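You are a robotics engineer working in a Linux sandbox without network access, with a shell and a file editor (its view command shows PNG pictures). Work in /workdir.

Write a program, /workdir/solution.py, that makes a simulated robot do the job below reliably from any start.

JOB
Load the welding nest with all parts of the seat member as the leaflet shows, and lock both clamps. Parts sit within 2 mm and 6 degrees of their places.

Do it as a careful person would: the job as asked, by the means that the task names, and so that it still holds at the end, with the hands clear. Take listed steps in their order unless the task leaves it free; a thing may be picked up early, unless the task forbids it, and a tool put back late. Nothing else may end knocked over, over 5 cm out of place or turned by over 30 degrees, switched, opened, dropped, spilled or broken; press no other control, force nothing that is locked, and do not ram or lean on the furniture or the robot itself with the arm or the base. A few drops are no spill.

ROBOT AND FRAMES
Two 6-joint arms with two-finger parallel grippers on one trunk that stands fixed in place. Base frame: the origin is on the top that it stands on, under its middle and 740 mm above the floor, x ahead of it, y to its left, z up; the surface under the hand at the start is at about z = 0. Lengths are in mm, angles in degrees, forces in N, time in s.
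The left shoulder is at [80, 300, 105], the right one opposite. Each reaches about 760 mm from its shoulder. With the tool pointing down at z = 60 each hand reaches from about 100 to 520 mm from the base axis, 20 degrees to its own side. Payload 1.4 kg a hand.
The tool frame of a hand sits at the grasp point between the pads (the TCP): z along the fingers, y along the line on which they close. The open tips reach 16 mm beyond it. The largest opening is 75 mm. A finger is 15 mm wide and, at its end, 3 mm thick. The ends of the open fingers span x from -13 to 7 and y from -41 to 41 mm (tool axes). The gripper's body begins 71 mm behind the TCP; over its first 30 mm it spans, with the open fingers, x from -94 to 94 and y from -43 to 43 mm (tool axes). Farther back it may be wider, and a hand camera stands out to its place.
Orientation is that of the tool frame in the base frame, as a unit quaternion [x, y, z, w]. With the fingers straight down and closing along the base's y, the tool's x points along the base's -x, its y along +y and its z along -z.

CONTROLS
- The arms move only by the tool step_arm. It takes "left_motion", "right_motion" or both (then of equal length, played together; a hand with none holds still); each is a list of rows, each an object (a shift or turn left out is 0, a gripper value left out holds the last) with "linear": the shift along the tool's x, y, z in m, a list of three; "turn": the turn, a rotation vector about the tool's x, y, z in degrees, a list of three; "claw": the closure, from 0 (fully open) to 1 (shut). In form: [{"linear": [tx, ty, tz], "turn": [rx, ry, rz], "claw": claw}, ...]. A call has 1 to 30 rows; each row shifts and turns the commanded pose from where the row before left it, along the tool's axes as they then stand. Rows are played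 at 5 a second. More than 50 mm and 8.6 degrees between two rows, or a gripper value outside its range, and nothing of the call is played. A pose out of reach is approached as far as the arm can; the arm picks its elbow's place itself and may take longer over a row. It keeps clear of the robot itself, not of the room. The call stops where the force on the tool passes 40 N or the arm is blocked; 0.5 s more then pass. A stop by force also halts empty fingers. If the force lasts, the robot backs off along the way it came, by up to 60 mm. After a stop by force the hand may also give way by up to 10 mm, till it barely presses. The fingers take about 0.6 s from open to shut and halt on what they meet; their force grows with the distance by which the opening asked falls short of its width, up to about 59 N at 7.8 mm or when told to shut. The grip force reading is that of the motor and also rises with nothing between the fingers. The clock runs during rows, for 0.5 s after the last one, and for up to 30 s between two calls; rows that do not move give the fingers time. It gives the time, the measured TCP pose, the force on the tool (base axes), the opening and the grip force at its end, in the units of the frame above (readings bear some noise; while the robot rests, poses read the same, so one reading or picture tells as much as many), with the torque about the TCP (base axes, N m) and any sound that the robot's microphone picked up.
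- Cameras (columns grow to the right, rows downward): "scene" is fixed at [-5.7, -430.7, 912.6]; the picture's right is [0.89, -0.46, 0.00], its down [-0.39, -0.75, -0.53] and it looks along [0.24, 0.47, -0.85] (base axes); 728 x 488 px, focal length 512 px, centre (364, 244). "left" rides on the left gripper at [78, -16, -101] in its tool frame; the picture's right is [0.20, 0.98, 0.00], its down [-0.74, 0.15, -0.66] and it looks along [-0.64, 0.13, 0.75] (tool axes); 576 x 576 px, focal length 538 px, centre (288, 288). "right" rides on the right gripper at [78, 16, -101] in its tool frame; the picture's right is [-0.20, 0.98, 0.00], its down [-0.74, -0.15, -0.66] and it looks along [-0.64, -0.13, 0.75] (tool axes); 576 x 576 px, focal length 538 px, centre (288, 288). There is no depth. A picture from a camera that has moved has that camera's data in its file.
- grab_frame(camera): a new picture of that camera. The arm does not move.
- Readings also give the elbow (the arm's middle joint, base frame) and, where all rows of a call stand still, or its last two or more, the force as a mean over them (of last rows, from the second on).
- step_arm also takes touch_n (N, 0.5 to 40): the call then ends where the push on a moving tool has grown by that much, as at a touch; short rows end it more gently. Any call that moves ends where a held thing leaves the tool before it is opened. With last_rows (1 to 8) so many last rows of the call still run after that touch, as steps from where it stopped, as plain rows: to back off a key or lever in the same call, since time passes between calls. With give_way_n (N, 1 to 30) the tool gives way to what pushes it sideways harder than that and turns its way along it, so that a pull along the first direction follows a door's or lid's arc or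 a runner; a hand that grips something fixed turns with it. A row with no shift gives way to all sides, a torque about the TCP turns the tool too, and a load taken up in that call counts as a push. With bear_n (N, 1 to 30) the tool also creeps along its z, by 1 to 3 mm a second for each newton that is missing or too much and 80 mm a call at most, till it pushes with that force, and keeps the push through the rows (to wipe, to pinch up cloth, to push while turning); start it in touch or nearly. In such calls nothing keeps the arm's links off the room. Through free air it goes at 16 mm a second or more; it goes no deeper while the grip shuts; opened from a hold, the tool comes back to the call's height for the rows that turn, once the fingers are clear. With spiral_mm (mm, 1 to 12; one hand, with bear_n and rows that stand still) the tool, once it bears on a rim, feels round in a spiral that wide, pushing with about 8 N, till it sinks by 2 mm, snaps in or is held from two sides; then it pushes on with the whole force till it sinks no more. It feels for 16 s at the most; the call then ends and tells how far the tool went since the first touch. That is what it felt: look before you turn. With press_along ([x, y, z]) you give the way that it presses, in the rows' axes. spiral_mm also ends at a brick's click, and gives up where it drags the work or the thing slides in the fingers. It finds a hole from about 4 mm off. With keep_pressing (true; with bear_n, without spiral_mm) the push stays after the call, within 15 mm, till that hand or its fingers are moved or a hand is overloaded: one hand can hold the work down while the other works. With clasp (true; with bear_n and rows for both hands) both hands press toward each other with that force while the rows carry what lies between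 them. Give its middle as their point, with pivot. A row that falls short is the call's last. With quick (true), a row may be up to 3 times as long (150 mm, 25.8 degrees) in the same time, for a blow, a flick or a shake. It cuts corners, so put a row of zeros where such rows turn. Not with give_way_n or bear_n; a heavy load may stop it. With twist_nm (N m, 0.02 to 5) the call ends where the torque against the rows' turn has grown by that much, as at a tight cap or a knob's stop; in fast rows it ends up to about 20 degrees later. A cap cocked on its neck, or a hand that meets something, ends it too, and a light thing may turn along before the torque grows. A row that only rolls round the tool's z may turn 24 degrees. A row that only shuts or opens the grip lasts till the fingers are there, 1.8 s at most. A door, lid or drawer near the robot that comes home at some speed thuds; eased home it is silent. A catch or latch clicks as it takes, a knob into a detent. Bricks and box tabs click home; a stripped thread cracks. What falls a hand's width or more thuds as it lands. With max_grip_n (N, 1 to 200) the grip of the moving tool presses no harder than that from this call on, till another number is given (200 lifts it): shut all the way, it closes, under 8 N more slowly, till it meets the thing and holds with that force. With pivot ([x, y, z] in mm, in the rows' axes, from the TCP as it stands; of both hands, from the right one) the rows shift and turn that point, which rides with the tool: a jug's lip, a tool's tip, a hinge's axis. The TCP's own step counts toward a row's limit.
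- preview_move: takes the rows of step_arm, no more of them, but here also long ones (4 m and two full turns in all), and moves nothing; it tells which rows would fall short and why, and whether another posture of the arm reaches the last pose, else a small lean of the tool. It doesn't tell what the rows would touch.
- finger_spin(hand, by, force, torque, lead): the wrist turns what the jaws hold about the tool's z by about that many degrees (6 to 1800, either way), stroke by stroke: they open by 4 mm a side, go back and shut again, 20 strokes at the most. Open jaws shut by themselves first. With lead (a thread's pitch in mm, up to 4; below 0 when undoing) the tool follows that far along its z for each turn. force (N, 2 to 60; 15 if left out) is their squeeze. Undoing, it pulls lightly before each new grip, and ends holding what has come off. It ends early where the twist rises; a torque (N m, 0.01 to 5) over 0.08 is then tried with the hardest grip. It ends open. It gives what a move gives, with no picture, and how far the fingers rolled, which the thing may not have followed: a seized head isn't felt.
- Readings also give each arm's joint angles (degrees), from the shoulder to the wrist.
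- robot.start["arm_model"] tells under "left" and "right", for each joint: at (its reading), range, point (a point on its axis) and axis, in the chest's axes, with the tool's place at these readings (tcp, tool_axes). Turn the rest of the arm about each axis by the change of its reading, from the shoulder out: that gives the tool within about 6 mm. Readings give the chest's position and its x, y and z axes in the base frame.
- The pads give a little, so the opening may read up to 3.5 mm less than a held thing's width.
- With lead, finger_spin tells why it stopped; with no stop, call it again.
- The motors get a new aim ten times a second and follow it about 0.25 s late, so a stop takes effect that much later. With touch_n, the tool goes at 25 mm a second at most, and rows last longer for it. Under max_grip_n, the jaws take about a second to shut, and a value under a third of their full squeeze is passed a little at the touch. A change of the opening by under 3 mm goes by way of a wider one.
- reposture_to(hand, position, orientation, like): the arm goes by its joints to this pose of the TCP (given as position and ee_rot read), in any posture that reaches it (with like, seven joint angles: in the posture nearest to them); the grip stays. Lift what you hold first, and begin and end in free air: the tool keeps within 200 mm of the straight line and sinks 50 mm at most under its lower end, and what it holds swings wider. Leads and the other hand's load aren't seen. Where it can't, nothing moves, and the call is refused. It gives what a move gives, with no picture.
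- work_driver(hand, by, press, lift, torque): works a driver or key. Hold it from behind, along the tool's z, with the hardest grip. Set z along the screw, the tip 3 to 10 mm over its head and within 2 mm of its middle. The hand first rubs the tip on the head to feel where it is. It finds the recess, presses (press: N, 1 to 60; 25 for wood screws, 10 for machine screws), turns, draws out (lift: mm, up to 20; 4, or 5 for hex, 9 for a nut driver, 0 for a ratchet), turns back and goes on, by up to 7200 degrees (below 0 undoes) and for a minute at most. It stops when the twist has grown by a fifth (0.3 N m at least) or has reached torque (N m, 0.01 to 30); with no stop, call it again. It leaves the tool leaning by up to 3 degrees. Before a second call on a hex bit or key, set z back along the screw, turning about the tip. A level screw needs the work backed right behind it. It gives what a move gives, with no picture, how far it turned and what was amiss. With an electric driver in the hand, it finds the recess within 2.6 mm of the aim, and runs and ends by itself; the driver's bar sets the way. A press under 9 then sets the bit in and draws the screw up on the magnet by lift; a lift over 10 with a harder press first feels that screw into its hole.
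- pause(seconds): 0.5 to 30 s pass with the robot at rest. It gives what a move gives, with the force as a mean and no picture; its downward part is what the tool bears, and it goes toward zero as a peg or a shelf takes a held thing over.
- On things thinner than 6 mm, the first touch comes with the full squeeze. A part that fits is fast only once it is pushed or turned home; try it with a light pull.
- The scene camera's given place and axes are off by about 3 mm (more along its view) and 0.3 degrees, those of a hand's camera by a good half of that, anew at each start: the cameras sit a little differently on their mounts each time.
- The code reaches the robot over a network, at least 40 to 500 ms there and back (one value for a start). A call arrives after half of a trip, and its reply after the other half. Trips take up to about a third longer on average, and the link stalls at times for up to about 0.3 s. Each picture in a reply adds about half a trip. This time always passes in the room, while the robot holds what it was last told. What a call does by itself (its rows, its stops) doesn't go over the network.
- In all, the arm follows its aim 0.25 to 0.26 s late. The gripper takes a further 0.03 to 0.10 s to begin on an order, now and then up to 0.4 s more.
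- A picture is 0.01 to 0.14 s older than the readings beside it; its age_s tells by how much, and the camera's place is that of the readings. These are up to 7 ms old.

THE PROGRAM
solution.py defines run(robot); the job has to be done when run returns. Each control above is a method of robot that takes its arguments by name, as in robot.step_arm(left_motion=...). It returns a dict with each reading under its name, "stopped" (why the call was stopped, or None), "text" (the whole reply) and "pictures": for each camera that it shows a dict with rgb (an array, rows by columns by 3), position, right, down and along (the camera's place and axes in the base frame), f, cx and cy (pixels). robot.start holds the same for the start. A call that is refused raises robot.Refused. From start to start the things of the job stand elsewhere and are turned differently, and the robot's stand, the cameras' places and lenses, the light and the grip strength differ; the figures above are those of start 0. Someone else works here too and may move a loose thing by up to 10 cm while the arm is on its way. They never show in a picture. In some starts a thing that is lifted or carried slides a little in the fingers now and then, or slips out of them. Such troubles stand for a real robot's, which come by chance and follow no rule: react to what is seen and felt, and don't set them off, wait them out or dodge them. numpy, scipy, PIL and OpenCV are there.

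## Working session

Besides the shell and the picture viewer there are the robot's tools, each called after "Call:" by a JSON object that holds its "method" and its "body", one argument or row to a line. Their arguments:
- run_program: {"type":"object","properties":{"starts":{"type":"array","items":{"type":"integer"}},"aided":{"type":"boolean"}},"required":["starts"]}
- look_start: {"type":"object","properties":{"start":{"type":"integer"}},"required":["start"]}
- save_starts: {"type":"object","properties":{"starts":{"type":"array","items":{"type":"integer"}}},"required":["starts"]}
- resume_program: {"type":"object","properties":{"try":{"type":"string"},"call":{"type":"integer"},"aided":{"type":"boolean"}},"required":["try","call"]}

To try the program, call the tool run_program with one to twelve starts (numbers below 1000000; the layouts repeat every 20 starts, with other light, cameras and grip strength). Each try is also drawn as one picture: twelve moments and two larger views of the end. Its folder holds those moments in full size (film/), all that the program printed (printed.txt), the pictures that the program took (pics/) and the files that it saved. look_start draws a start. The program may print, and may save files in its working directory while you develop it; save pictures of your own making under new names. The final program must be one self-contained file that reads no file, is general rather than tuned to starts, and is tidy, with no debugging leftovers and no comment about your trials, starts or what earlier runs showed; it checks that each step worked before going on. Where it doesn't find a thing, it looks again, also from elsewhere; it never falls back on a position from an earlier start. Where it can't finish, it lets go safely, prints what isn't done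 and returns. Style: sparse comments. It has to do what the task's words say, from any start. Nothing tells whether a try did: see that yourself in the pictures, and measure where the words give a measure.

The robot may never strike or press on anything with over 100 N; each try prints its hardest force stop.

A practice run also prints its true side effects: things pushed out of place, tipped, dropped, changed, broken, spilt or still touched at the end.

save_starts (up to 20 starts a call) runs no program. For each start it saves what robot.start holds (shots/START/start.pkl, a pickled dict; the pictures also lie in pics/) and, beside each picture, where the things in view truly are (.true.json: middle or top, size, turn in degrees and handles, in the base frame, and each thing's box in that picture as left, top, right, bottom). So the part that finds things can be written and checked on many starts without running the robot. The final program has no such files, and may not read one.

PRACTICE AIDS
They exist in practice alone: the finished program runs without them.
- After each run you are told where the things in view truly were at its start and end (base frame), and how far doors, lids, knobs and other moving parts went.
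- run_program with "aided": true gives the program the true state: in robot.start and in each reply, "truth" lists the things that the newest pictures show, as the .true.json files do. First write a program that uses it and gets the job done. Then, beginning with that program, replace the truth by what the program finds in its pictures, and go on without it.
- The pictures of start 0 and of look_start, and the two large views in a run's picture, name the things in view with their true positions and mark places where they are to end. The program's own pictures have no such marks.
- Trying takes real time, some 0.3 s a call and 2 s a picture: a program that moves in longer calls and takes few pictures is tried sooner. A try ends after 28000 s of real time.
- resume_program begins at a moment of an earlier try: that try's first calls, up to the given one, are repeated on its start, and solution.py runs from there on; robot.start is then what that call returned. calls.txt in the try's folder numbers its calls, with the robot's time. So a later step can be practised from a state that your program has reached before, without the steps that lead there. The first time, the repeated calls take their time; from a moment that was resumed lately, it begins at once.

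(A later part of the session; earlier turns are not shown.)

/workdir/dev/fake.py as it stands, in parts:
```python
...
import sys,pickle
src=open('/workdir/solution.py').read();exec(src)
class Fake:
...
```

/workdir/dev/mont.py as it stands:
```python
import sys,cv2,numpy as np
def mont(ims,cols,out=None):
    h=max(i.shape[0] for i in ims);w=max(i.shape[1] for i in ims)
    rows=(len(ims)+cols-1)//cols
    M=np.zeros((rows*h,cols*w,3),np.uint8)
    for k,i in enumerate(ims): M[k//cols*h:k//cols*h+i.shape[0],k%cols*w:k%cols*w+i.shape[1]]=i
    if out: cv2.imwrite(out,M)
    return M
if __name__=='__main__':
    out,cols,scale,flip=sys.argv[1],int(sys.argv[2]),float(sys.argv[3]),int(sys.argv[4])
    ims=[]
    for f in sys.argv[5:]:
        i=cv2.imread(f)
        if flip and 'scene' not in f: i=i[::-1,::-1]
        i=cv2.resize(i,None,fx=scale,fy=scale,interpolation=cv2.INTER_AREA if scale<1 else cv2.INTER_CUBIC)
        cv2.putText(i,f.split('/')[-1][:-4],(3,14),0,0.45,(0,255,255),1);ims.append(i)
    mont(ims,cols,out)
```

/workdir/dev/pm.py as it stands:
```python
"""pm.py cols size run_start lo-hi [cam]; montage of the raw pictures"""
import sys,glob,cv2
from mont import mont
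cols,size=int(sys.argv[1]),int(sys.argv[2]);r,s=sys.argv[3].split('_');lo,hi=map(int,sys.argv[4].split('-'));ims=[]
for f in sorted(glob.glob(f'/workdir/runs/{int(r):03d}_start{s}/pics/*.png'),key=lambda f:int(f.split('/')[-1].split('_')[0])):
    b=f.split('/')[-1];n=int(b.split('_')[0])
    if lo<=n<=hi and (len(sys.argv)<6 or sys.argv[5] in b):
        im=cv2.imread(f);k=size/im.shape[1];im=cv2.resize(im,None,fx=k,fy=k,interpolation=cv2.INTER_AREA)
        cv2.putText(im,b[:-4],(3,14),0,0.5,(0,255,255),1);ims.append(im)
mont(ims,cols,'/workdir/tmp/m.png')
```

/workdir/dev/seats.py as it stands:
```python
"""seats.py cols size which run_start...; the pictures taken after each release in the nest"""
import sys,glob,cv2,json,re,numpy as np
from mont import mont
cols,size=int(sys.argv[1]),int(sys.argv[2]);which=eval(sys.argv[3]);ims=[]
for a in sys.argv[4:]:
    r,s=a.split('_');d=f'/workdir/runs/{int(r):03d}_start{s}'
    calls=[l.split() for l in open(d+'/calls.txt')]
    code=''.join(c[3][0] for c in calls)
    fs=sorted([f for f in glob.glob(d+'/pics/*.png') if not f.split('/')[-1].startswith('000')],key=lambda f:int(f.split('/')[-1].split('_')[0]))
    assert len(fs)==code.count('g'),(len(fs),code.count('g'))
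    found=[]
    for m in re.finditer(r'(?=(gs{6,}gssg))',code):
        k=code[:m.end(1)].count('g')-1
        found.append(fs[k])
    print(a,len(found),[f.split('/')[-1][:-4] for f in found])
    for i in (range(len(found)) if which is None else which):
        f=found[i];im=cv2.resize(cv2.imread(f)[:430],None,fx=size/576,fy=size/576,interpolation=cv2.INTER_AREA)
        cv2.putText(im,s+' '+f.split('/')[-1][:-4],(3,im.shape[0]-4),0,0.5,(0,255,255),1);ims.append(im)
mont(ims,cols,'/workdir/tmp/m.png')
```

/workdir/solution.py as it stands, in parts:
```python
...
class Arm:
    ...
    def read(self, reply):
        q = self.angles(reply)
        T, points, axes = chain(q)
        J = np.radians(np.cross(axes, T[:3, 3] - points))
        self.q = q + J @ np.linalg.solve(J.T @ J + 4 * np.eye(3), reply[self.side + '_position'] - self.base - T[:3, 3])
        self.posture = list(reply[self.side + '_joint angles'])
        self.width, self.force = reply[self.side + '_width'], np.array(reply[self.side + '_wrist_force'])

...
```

View /workdir/tmp/m1.png

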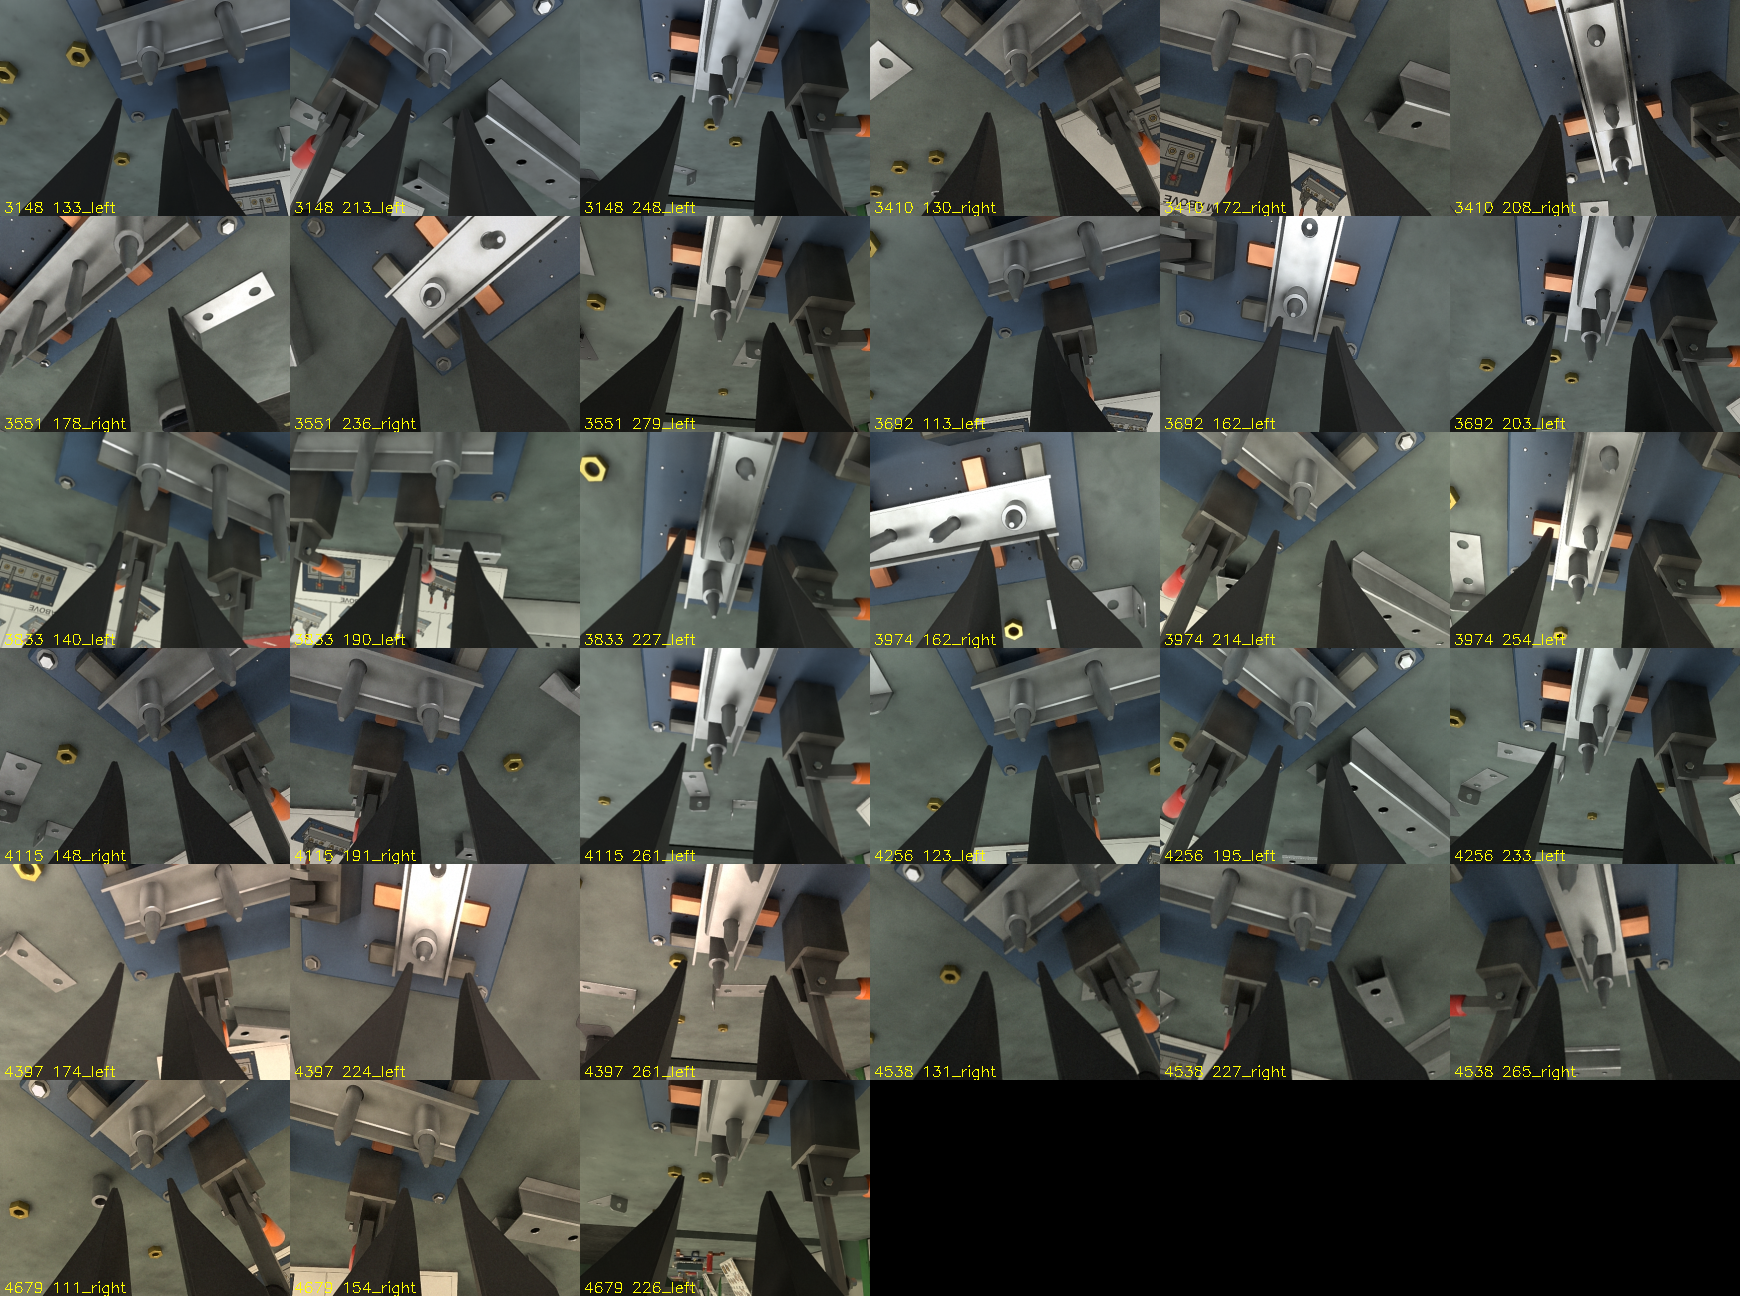

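View /workdir/tmp/m.png

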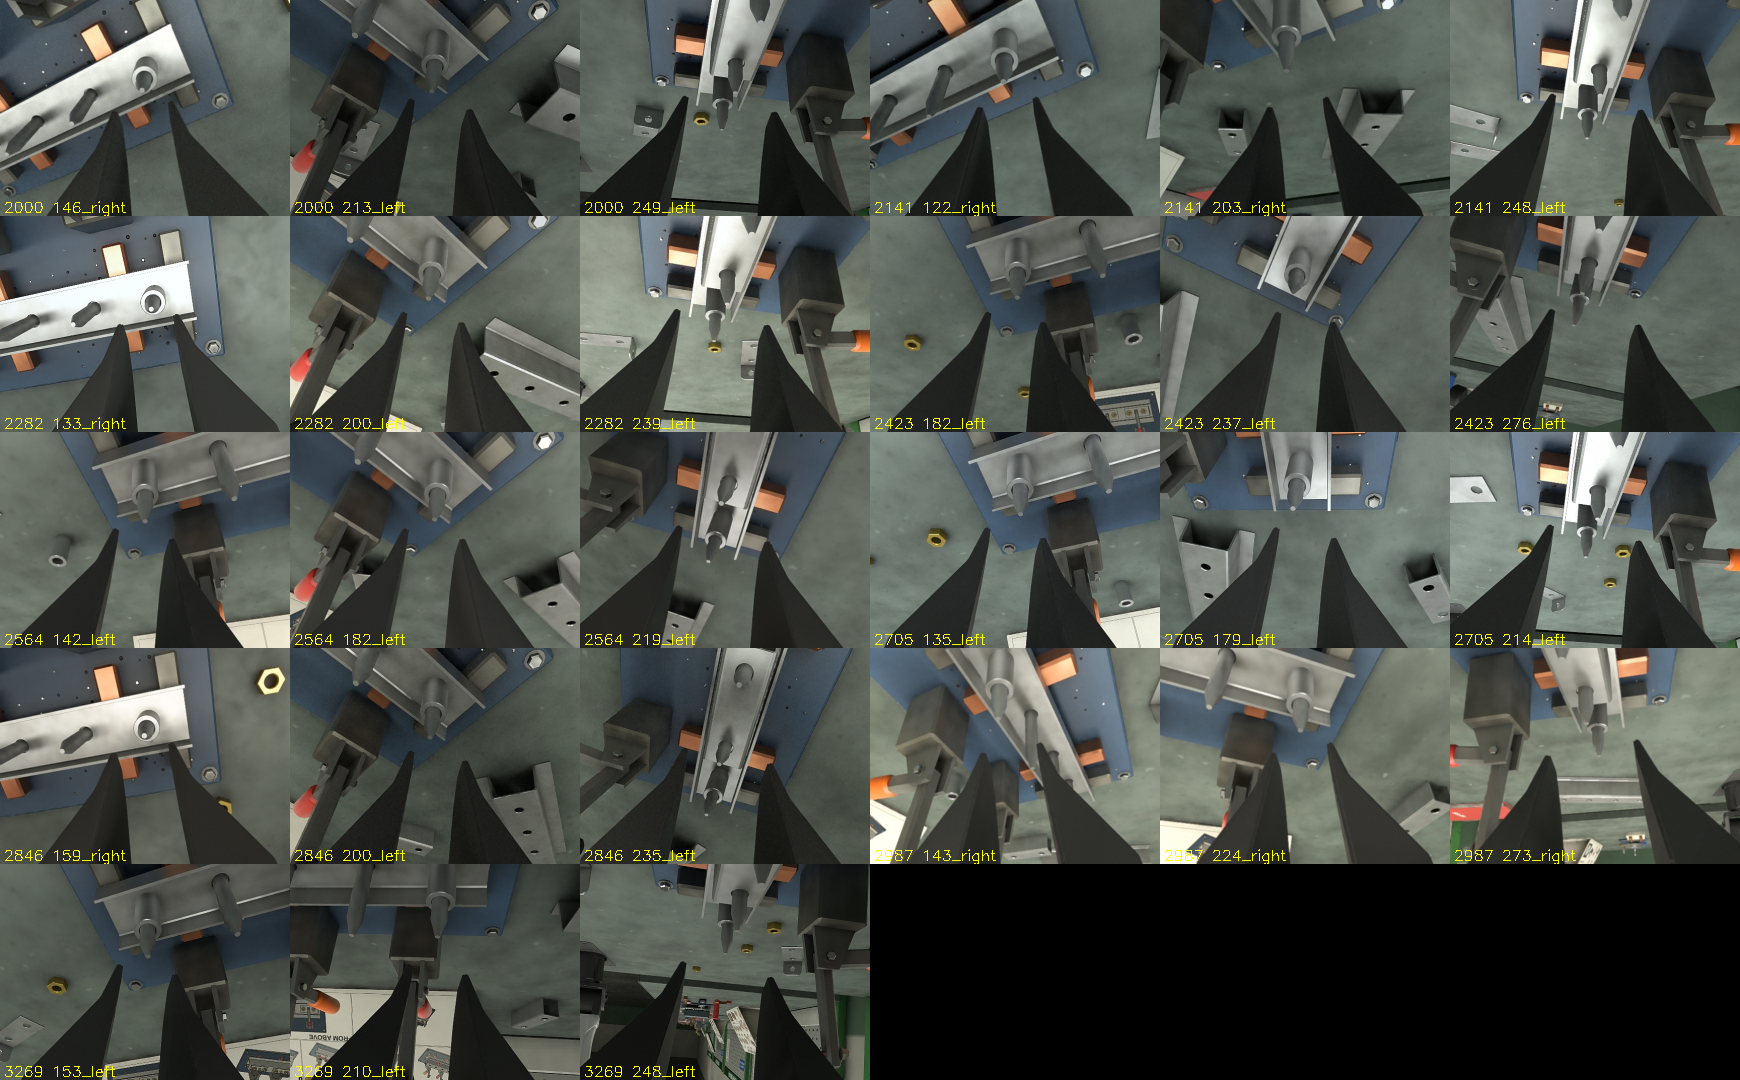

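```bash
cd /workdir; cat runs/03[78]_*/printed.txt | sed 's/row [0-9]* (.* hand)/row N/' | sort | uniq -c; grep -v "step_arm$\|grab_frame$\|reposture_to$" runs/03[78]_*/calls.txt | cut -c1-170 | head -20; cd dev; python3 seats.py 6 290 '(1,)' 37_2846 38_3974 37_2141
```

```text
     20 All parts are loaded and both clamps are locked.
      5 Trying again: stopped in row N: the held thing left the tool; the commanded pose is now the measured one.
      5 Trying again: the crush tube is not where it was.
      1 Trying again: the flanged pressing is not where it was.
      1 Trying again: the flanged pressing lies awkwardly in the fingers.
      1 Trying again: the seat bracket is not where it was.
      3 Trying again: the way to the yellow weld nut is blocked.
37_2846 10 ['097_left', '159_right', '200_left', '235_left', '275_left', '361_left', '397_left', '442_left', '473_left', '591_left']
38_3974 11 ['112_left', '162_right', '214_left', '254_left', '313_left', '365_right', '399_left', '433_left', '500_left', '534_left', '568_left']
37_2141 11 ['073_right', '122_right', '203_right', '248_left', '337_left', '355_left', '378_left', '447_left', '521_right', '563_right', '602_right']
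```

```bash
cd /workdir/dev; python3 pm.py 6 280 37_2846 505-580 left; cp ../tmp/m.png ../tmp/m1.png; python3 pm.py 6 280 38_3974 434-490 left
```

```text
(no output)
```

View /workdir/tmp/m1.png

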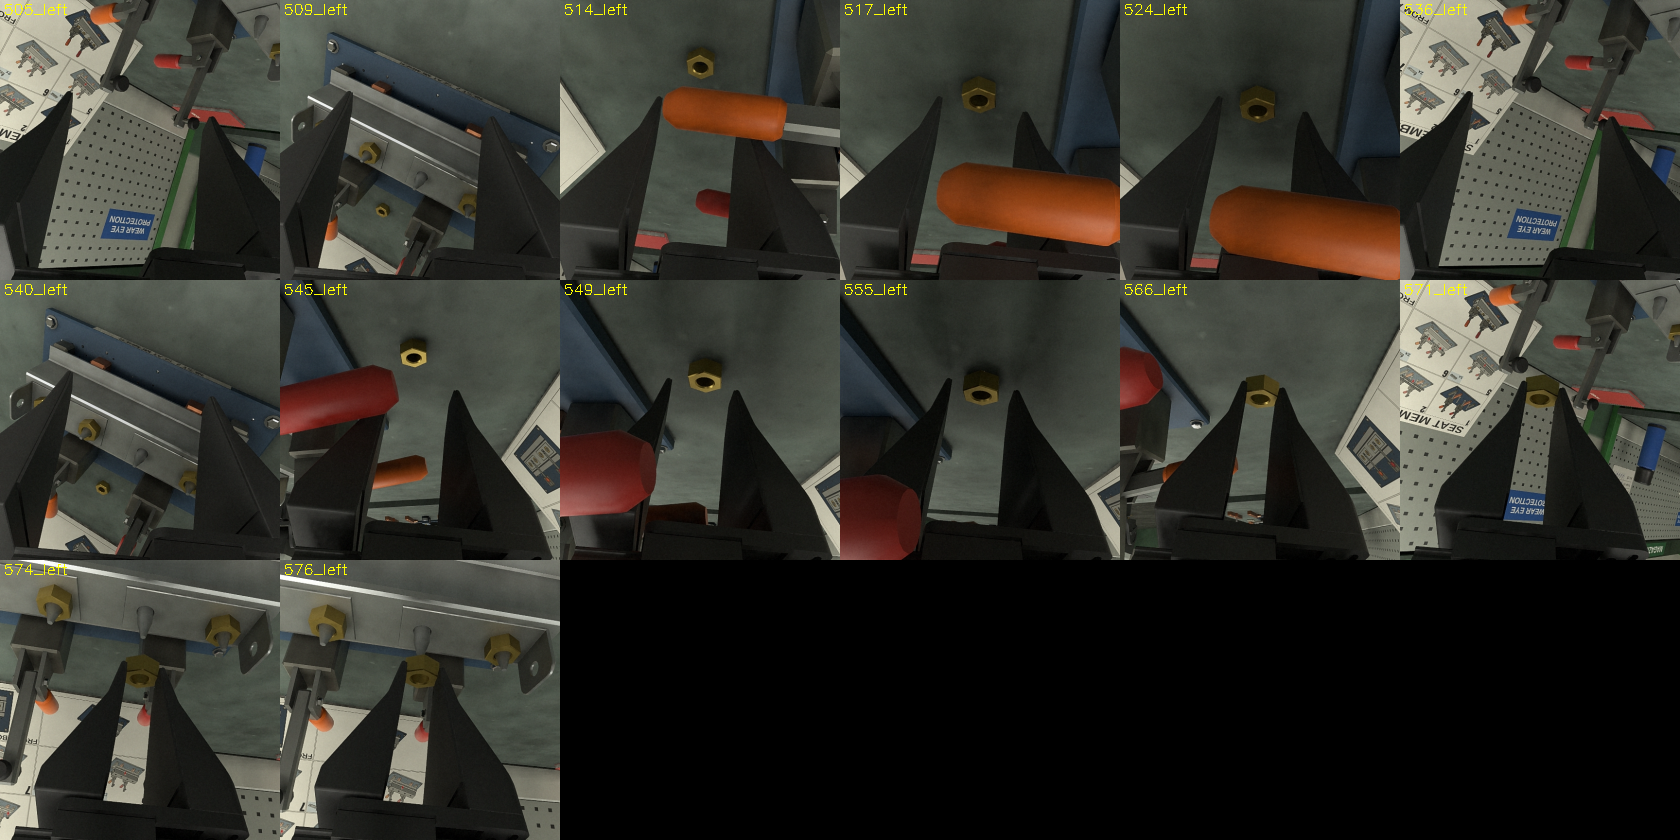

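View /workdir/tmp/m.png

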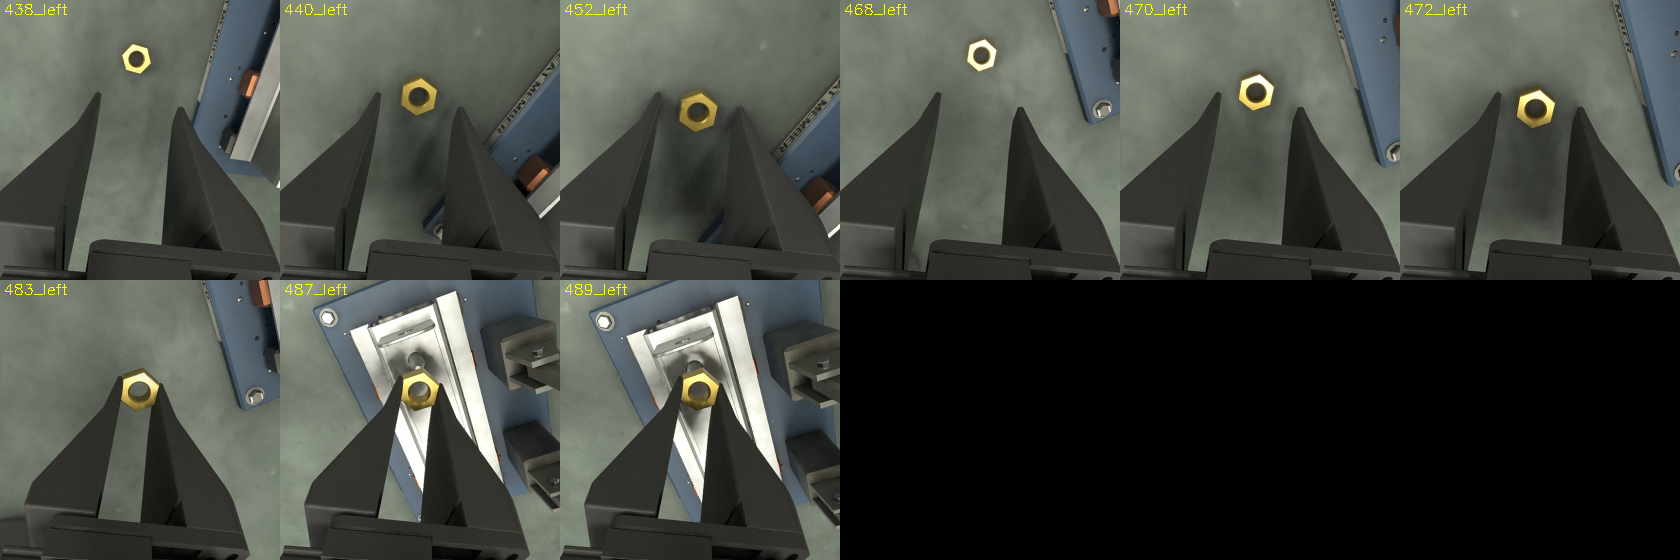

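```bash
cd /workdir; cmp solution.py runs/038_start4679/solution.py && cmp solution.py runs/037_start2000/solution.py && echo same; python3 -m pyflakes solution.py 2>&1 | head; python3 - <<'E'
import ast,re,collections
s=open('/workdir/solution.py').read();t=ast.parse(s)
names=collections.Counter(re.findall(r'[A-Za-z_]\w*',s))
print('unused:',[n.name for n in ast.walk(t) if isinstance(n,(ast.FunctionDef,ast.ClassDef)) and names[n.name]<2 and not n.name.startswith('__')])
for n in ast.walk(t):
    if isinstance(n,(ast.FunctionDef,ast.ClassDef)) and n.lineno<1260 and ast.get_docstring(n): print(n.name,':',ast.get_docstring(n).replace('\n',' ')[:200])
E
grep -n "#" solution.py | cut -c1-150; grep -n "print(" solution.py | cut -c1-150
```

```text
same
python3.13: No module named pyflakes
unused: ['run']
gap : The shift and turn, in A's axes, that take A to B.
swivel : The rotation vector of the shortest turn from one direction to another.
Solid : A convex piece with its face planes and edges (both ends, both faces' normals).
Body : Convex solids, and round holes given as (centre, normal, radius). Long edges count less in a fit.
pressed : A sheet with its web at that level, bent down or up into walls given as (y, z, inner y, inner z).
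Kind : A sort of part. It looks the same after a turn by period. The fingers shut to width round the point hold, with their tips at the height tips; the pins enter its holes at the height entry.  A rest is a
make_hand : Fingers (also where they shut to), their carriages and backs, rail, motor, and the camera on its boom.
View : A picture with its camera; blind marks the pixels where something is in the way.
Outline : Points on the edges of a body that a view should show, with the colour step across each.
polish : Pull a nearly right pose onto the edges, against a spring that ties it to centre.
locate : Find a body near pose T; spread is the covariance of T, or six standard deviations.
blobs : The cells of each patch that is at least so thick, the largest first.
classify : The material in each cell. Steel is less green than the table, or darker where it mirrors the table.
details : A picture without its soft shadows; not a number where something is in the way.
in_axes : A spread given in the table's axes, as a covariance in those of T.
unexplained : The view without the edges of known things.
scour : The pose that several views agree on for a part lying anyhow near a point, or None.
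Chart : A view laid flat on the table, with the material in each cell that no known thing hides.
Estimate : One Kalman filter over the errors of arms and cameras and the poses of things.
Thing : Something whose pose, on the table or on its parent, the filter follows.
Trouble : A step did not work.
chain : The tool's pose and the joints' points and axes, from the arm's first joint.
unchain : The joint angles for a tool pose, or None.
stretch : By how much the elbow is too straight for fine moves.
torques : What masses at the elbow, wrist and tool put on each joint, in N m.
Arm : An arm steered by its joints: q is where they read, aim is where they are told to be.
lowest : A hand's height above the table, with an allowance for how far its rear may be off.
Room : The points that one arm has to keep clear of.
distance : A lower bound of each point's distance from the body; negative inside.
apart : About how far the part's ends lie apart in two poses.
resting : The pose in which the part comes to rest on the table, and by what tilt T is off it.
settled : The pose of rest near a measured pose, unless the part is clearly propped up by something.
cover : Mark what lies behind the hull of these points as unseen.
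cast : Depth and material of the first thing on each pixel's ray.
slopes : Steps of brightness and of the two chroma channels along columns and rows.
evidence : How much the slopes (..., points, 6) look like each point's edge, from -1 to 1.
match : Edges near each point: their offsets and weights, and how a nudge of T moves the point.
shadow : The cells that a body hides.
coincide : Whether two placed bodies claim the same patch.
above : Where on the table something of twice this height stands that hides these cells.
slide : Shift a body to where it hides the most worth near these cells: that sum, its mean and the pose.
likeness : The share of a part that is in sight, and how well its colour and the table round it show there.
fit : Fit a part that lies on the table about so. One that has fallen may also lean on something near it.
explain : The part that best explains a patch, as its kind and fit; or None.
tube : A tube's side can mirror the table so well that only its edges tell.
observe : Look for a thing where it should be; a fit that scores at least so much updates the filter.
pose : Where the tool truly is at these readings, as far as the pictures have told.
links : The arm as capsules: both ends and a radius.
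joints : The readings at which the tool is at T, or None.
joints_near : As joints, but the tool leans outward as far as it must.
play : False if the robot cut the rows short, to keep clear of itself.
anchor : Rows are relative and their errors add up, so command the aim outright now and then.
follow : Go through these joint angles, leading each joint by what its friction holds back.
move : Go straight to T.
correction : The turns of as few joints as will do to bring these points of the tool to where they lie at T.
settle : Correct the last millimetres by kicks, since a steady push makes a stuck joint jump too far.
clearance : How far the hand is from things, and how far above the table.
effort : How awkward it is to work at the exact poses, coming from the rough one.
way_out : The clearest way back along the fingers, veering aside where that helps.
route : A free way to the goal, on which a part is carried no higher than it need be.
22:# ---------------------------------------------------------------- geometry
179:# ---------------------------------------------------------------- models
189:# Sections of a finger: z, front, back, inner face, outer face.
349:# ---------------------------------------------------------------- fitting models to pictures
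581:# ---------------------------------------------------------------- finding things on the table
809:# ---------------------------------------------------------------- what is where
880:# ---------------------------------------------------------------- arms
1153:# ---------------------------------------------------------------- keeping clear
1254:# ---------------------------------------------------------------- the bench
1639:# ---------------------------------------------------------------- handling parts
1921:                    print(f'The {part.kind.name} has slid in the fingers.')
2070:                print(f'Trying again: {error}.')
2201:        print('All parts are loaded and both clamps are locked.')
2203:        print(f'Not finished, as {trouble}: {", ".join(job.undone())}.')
```

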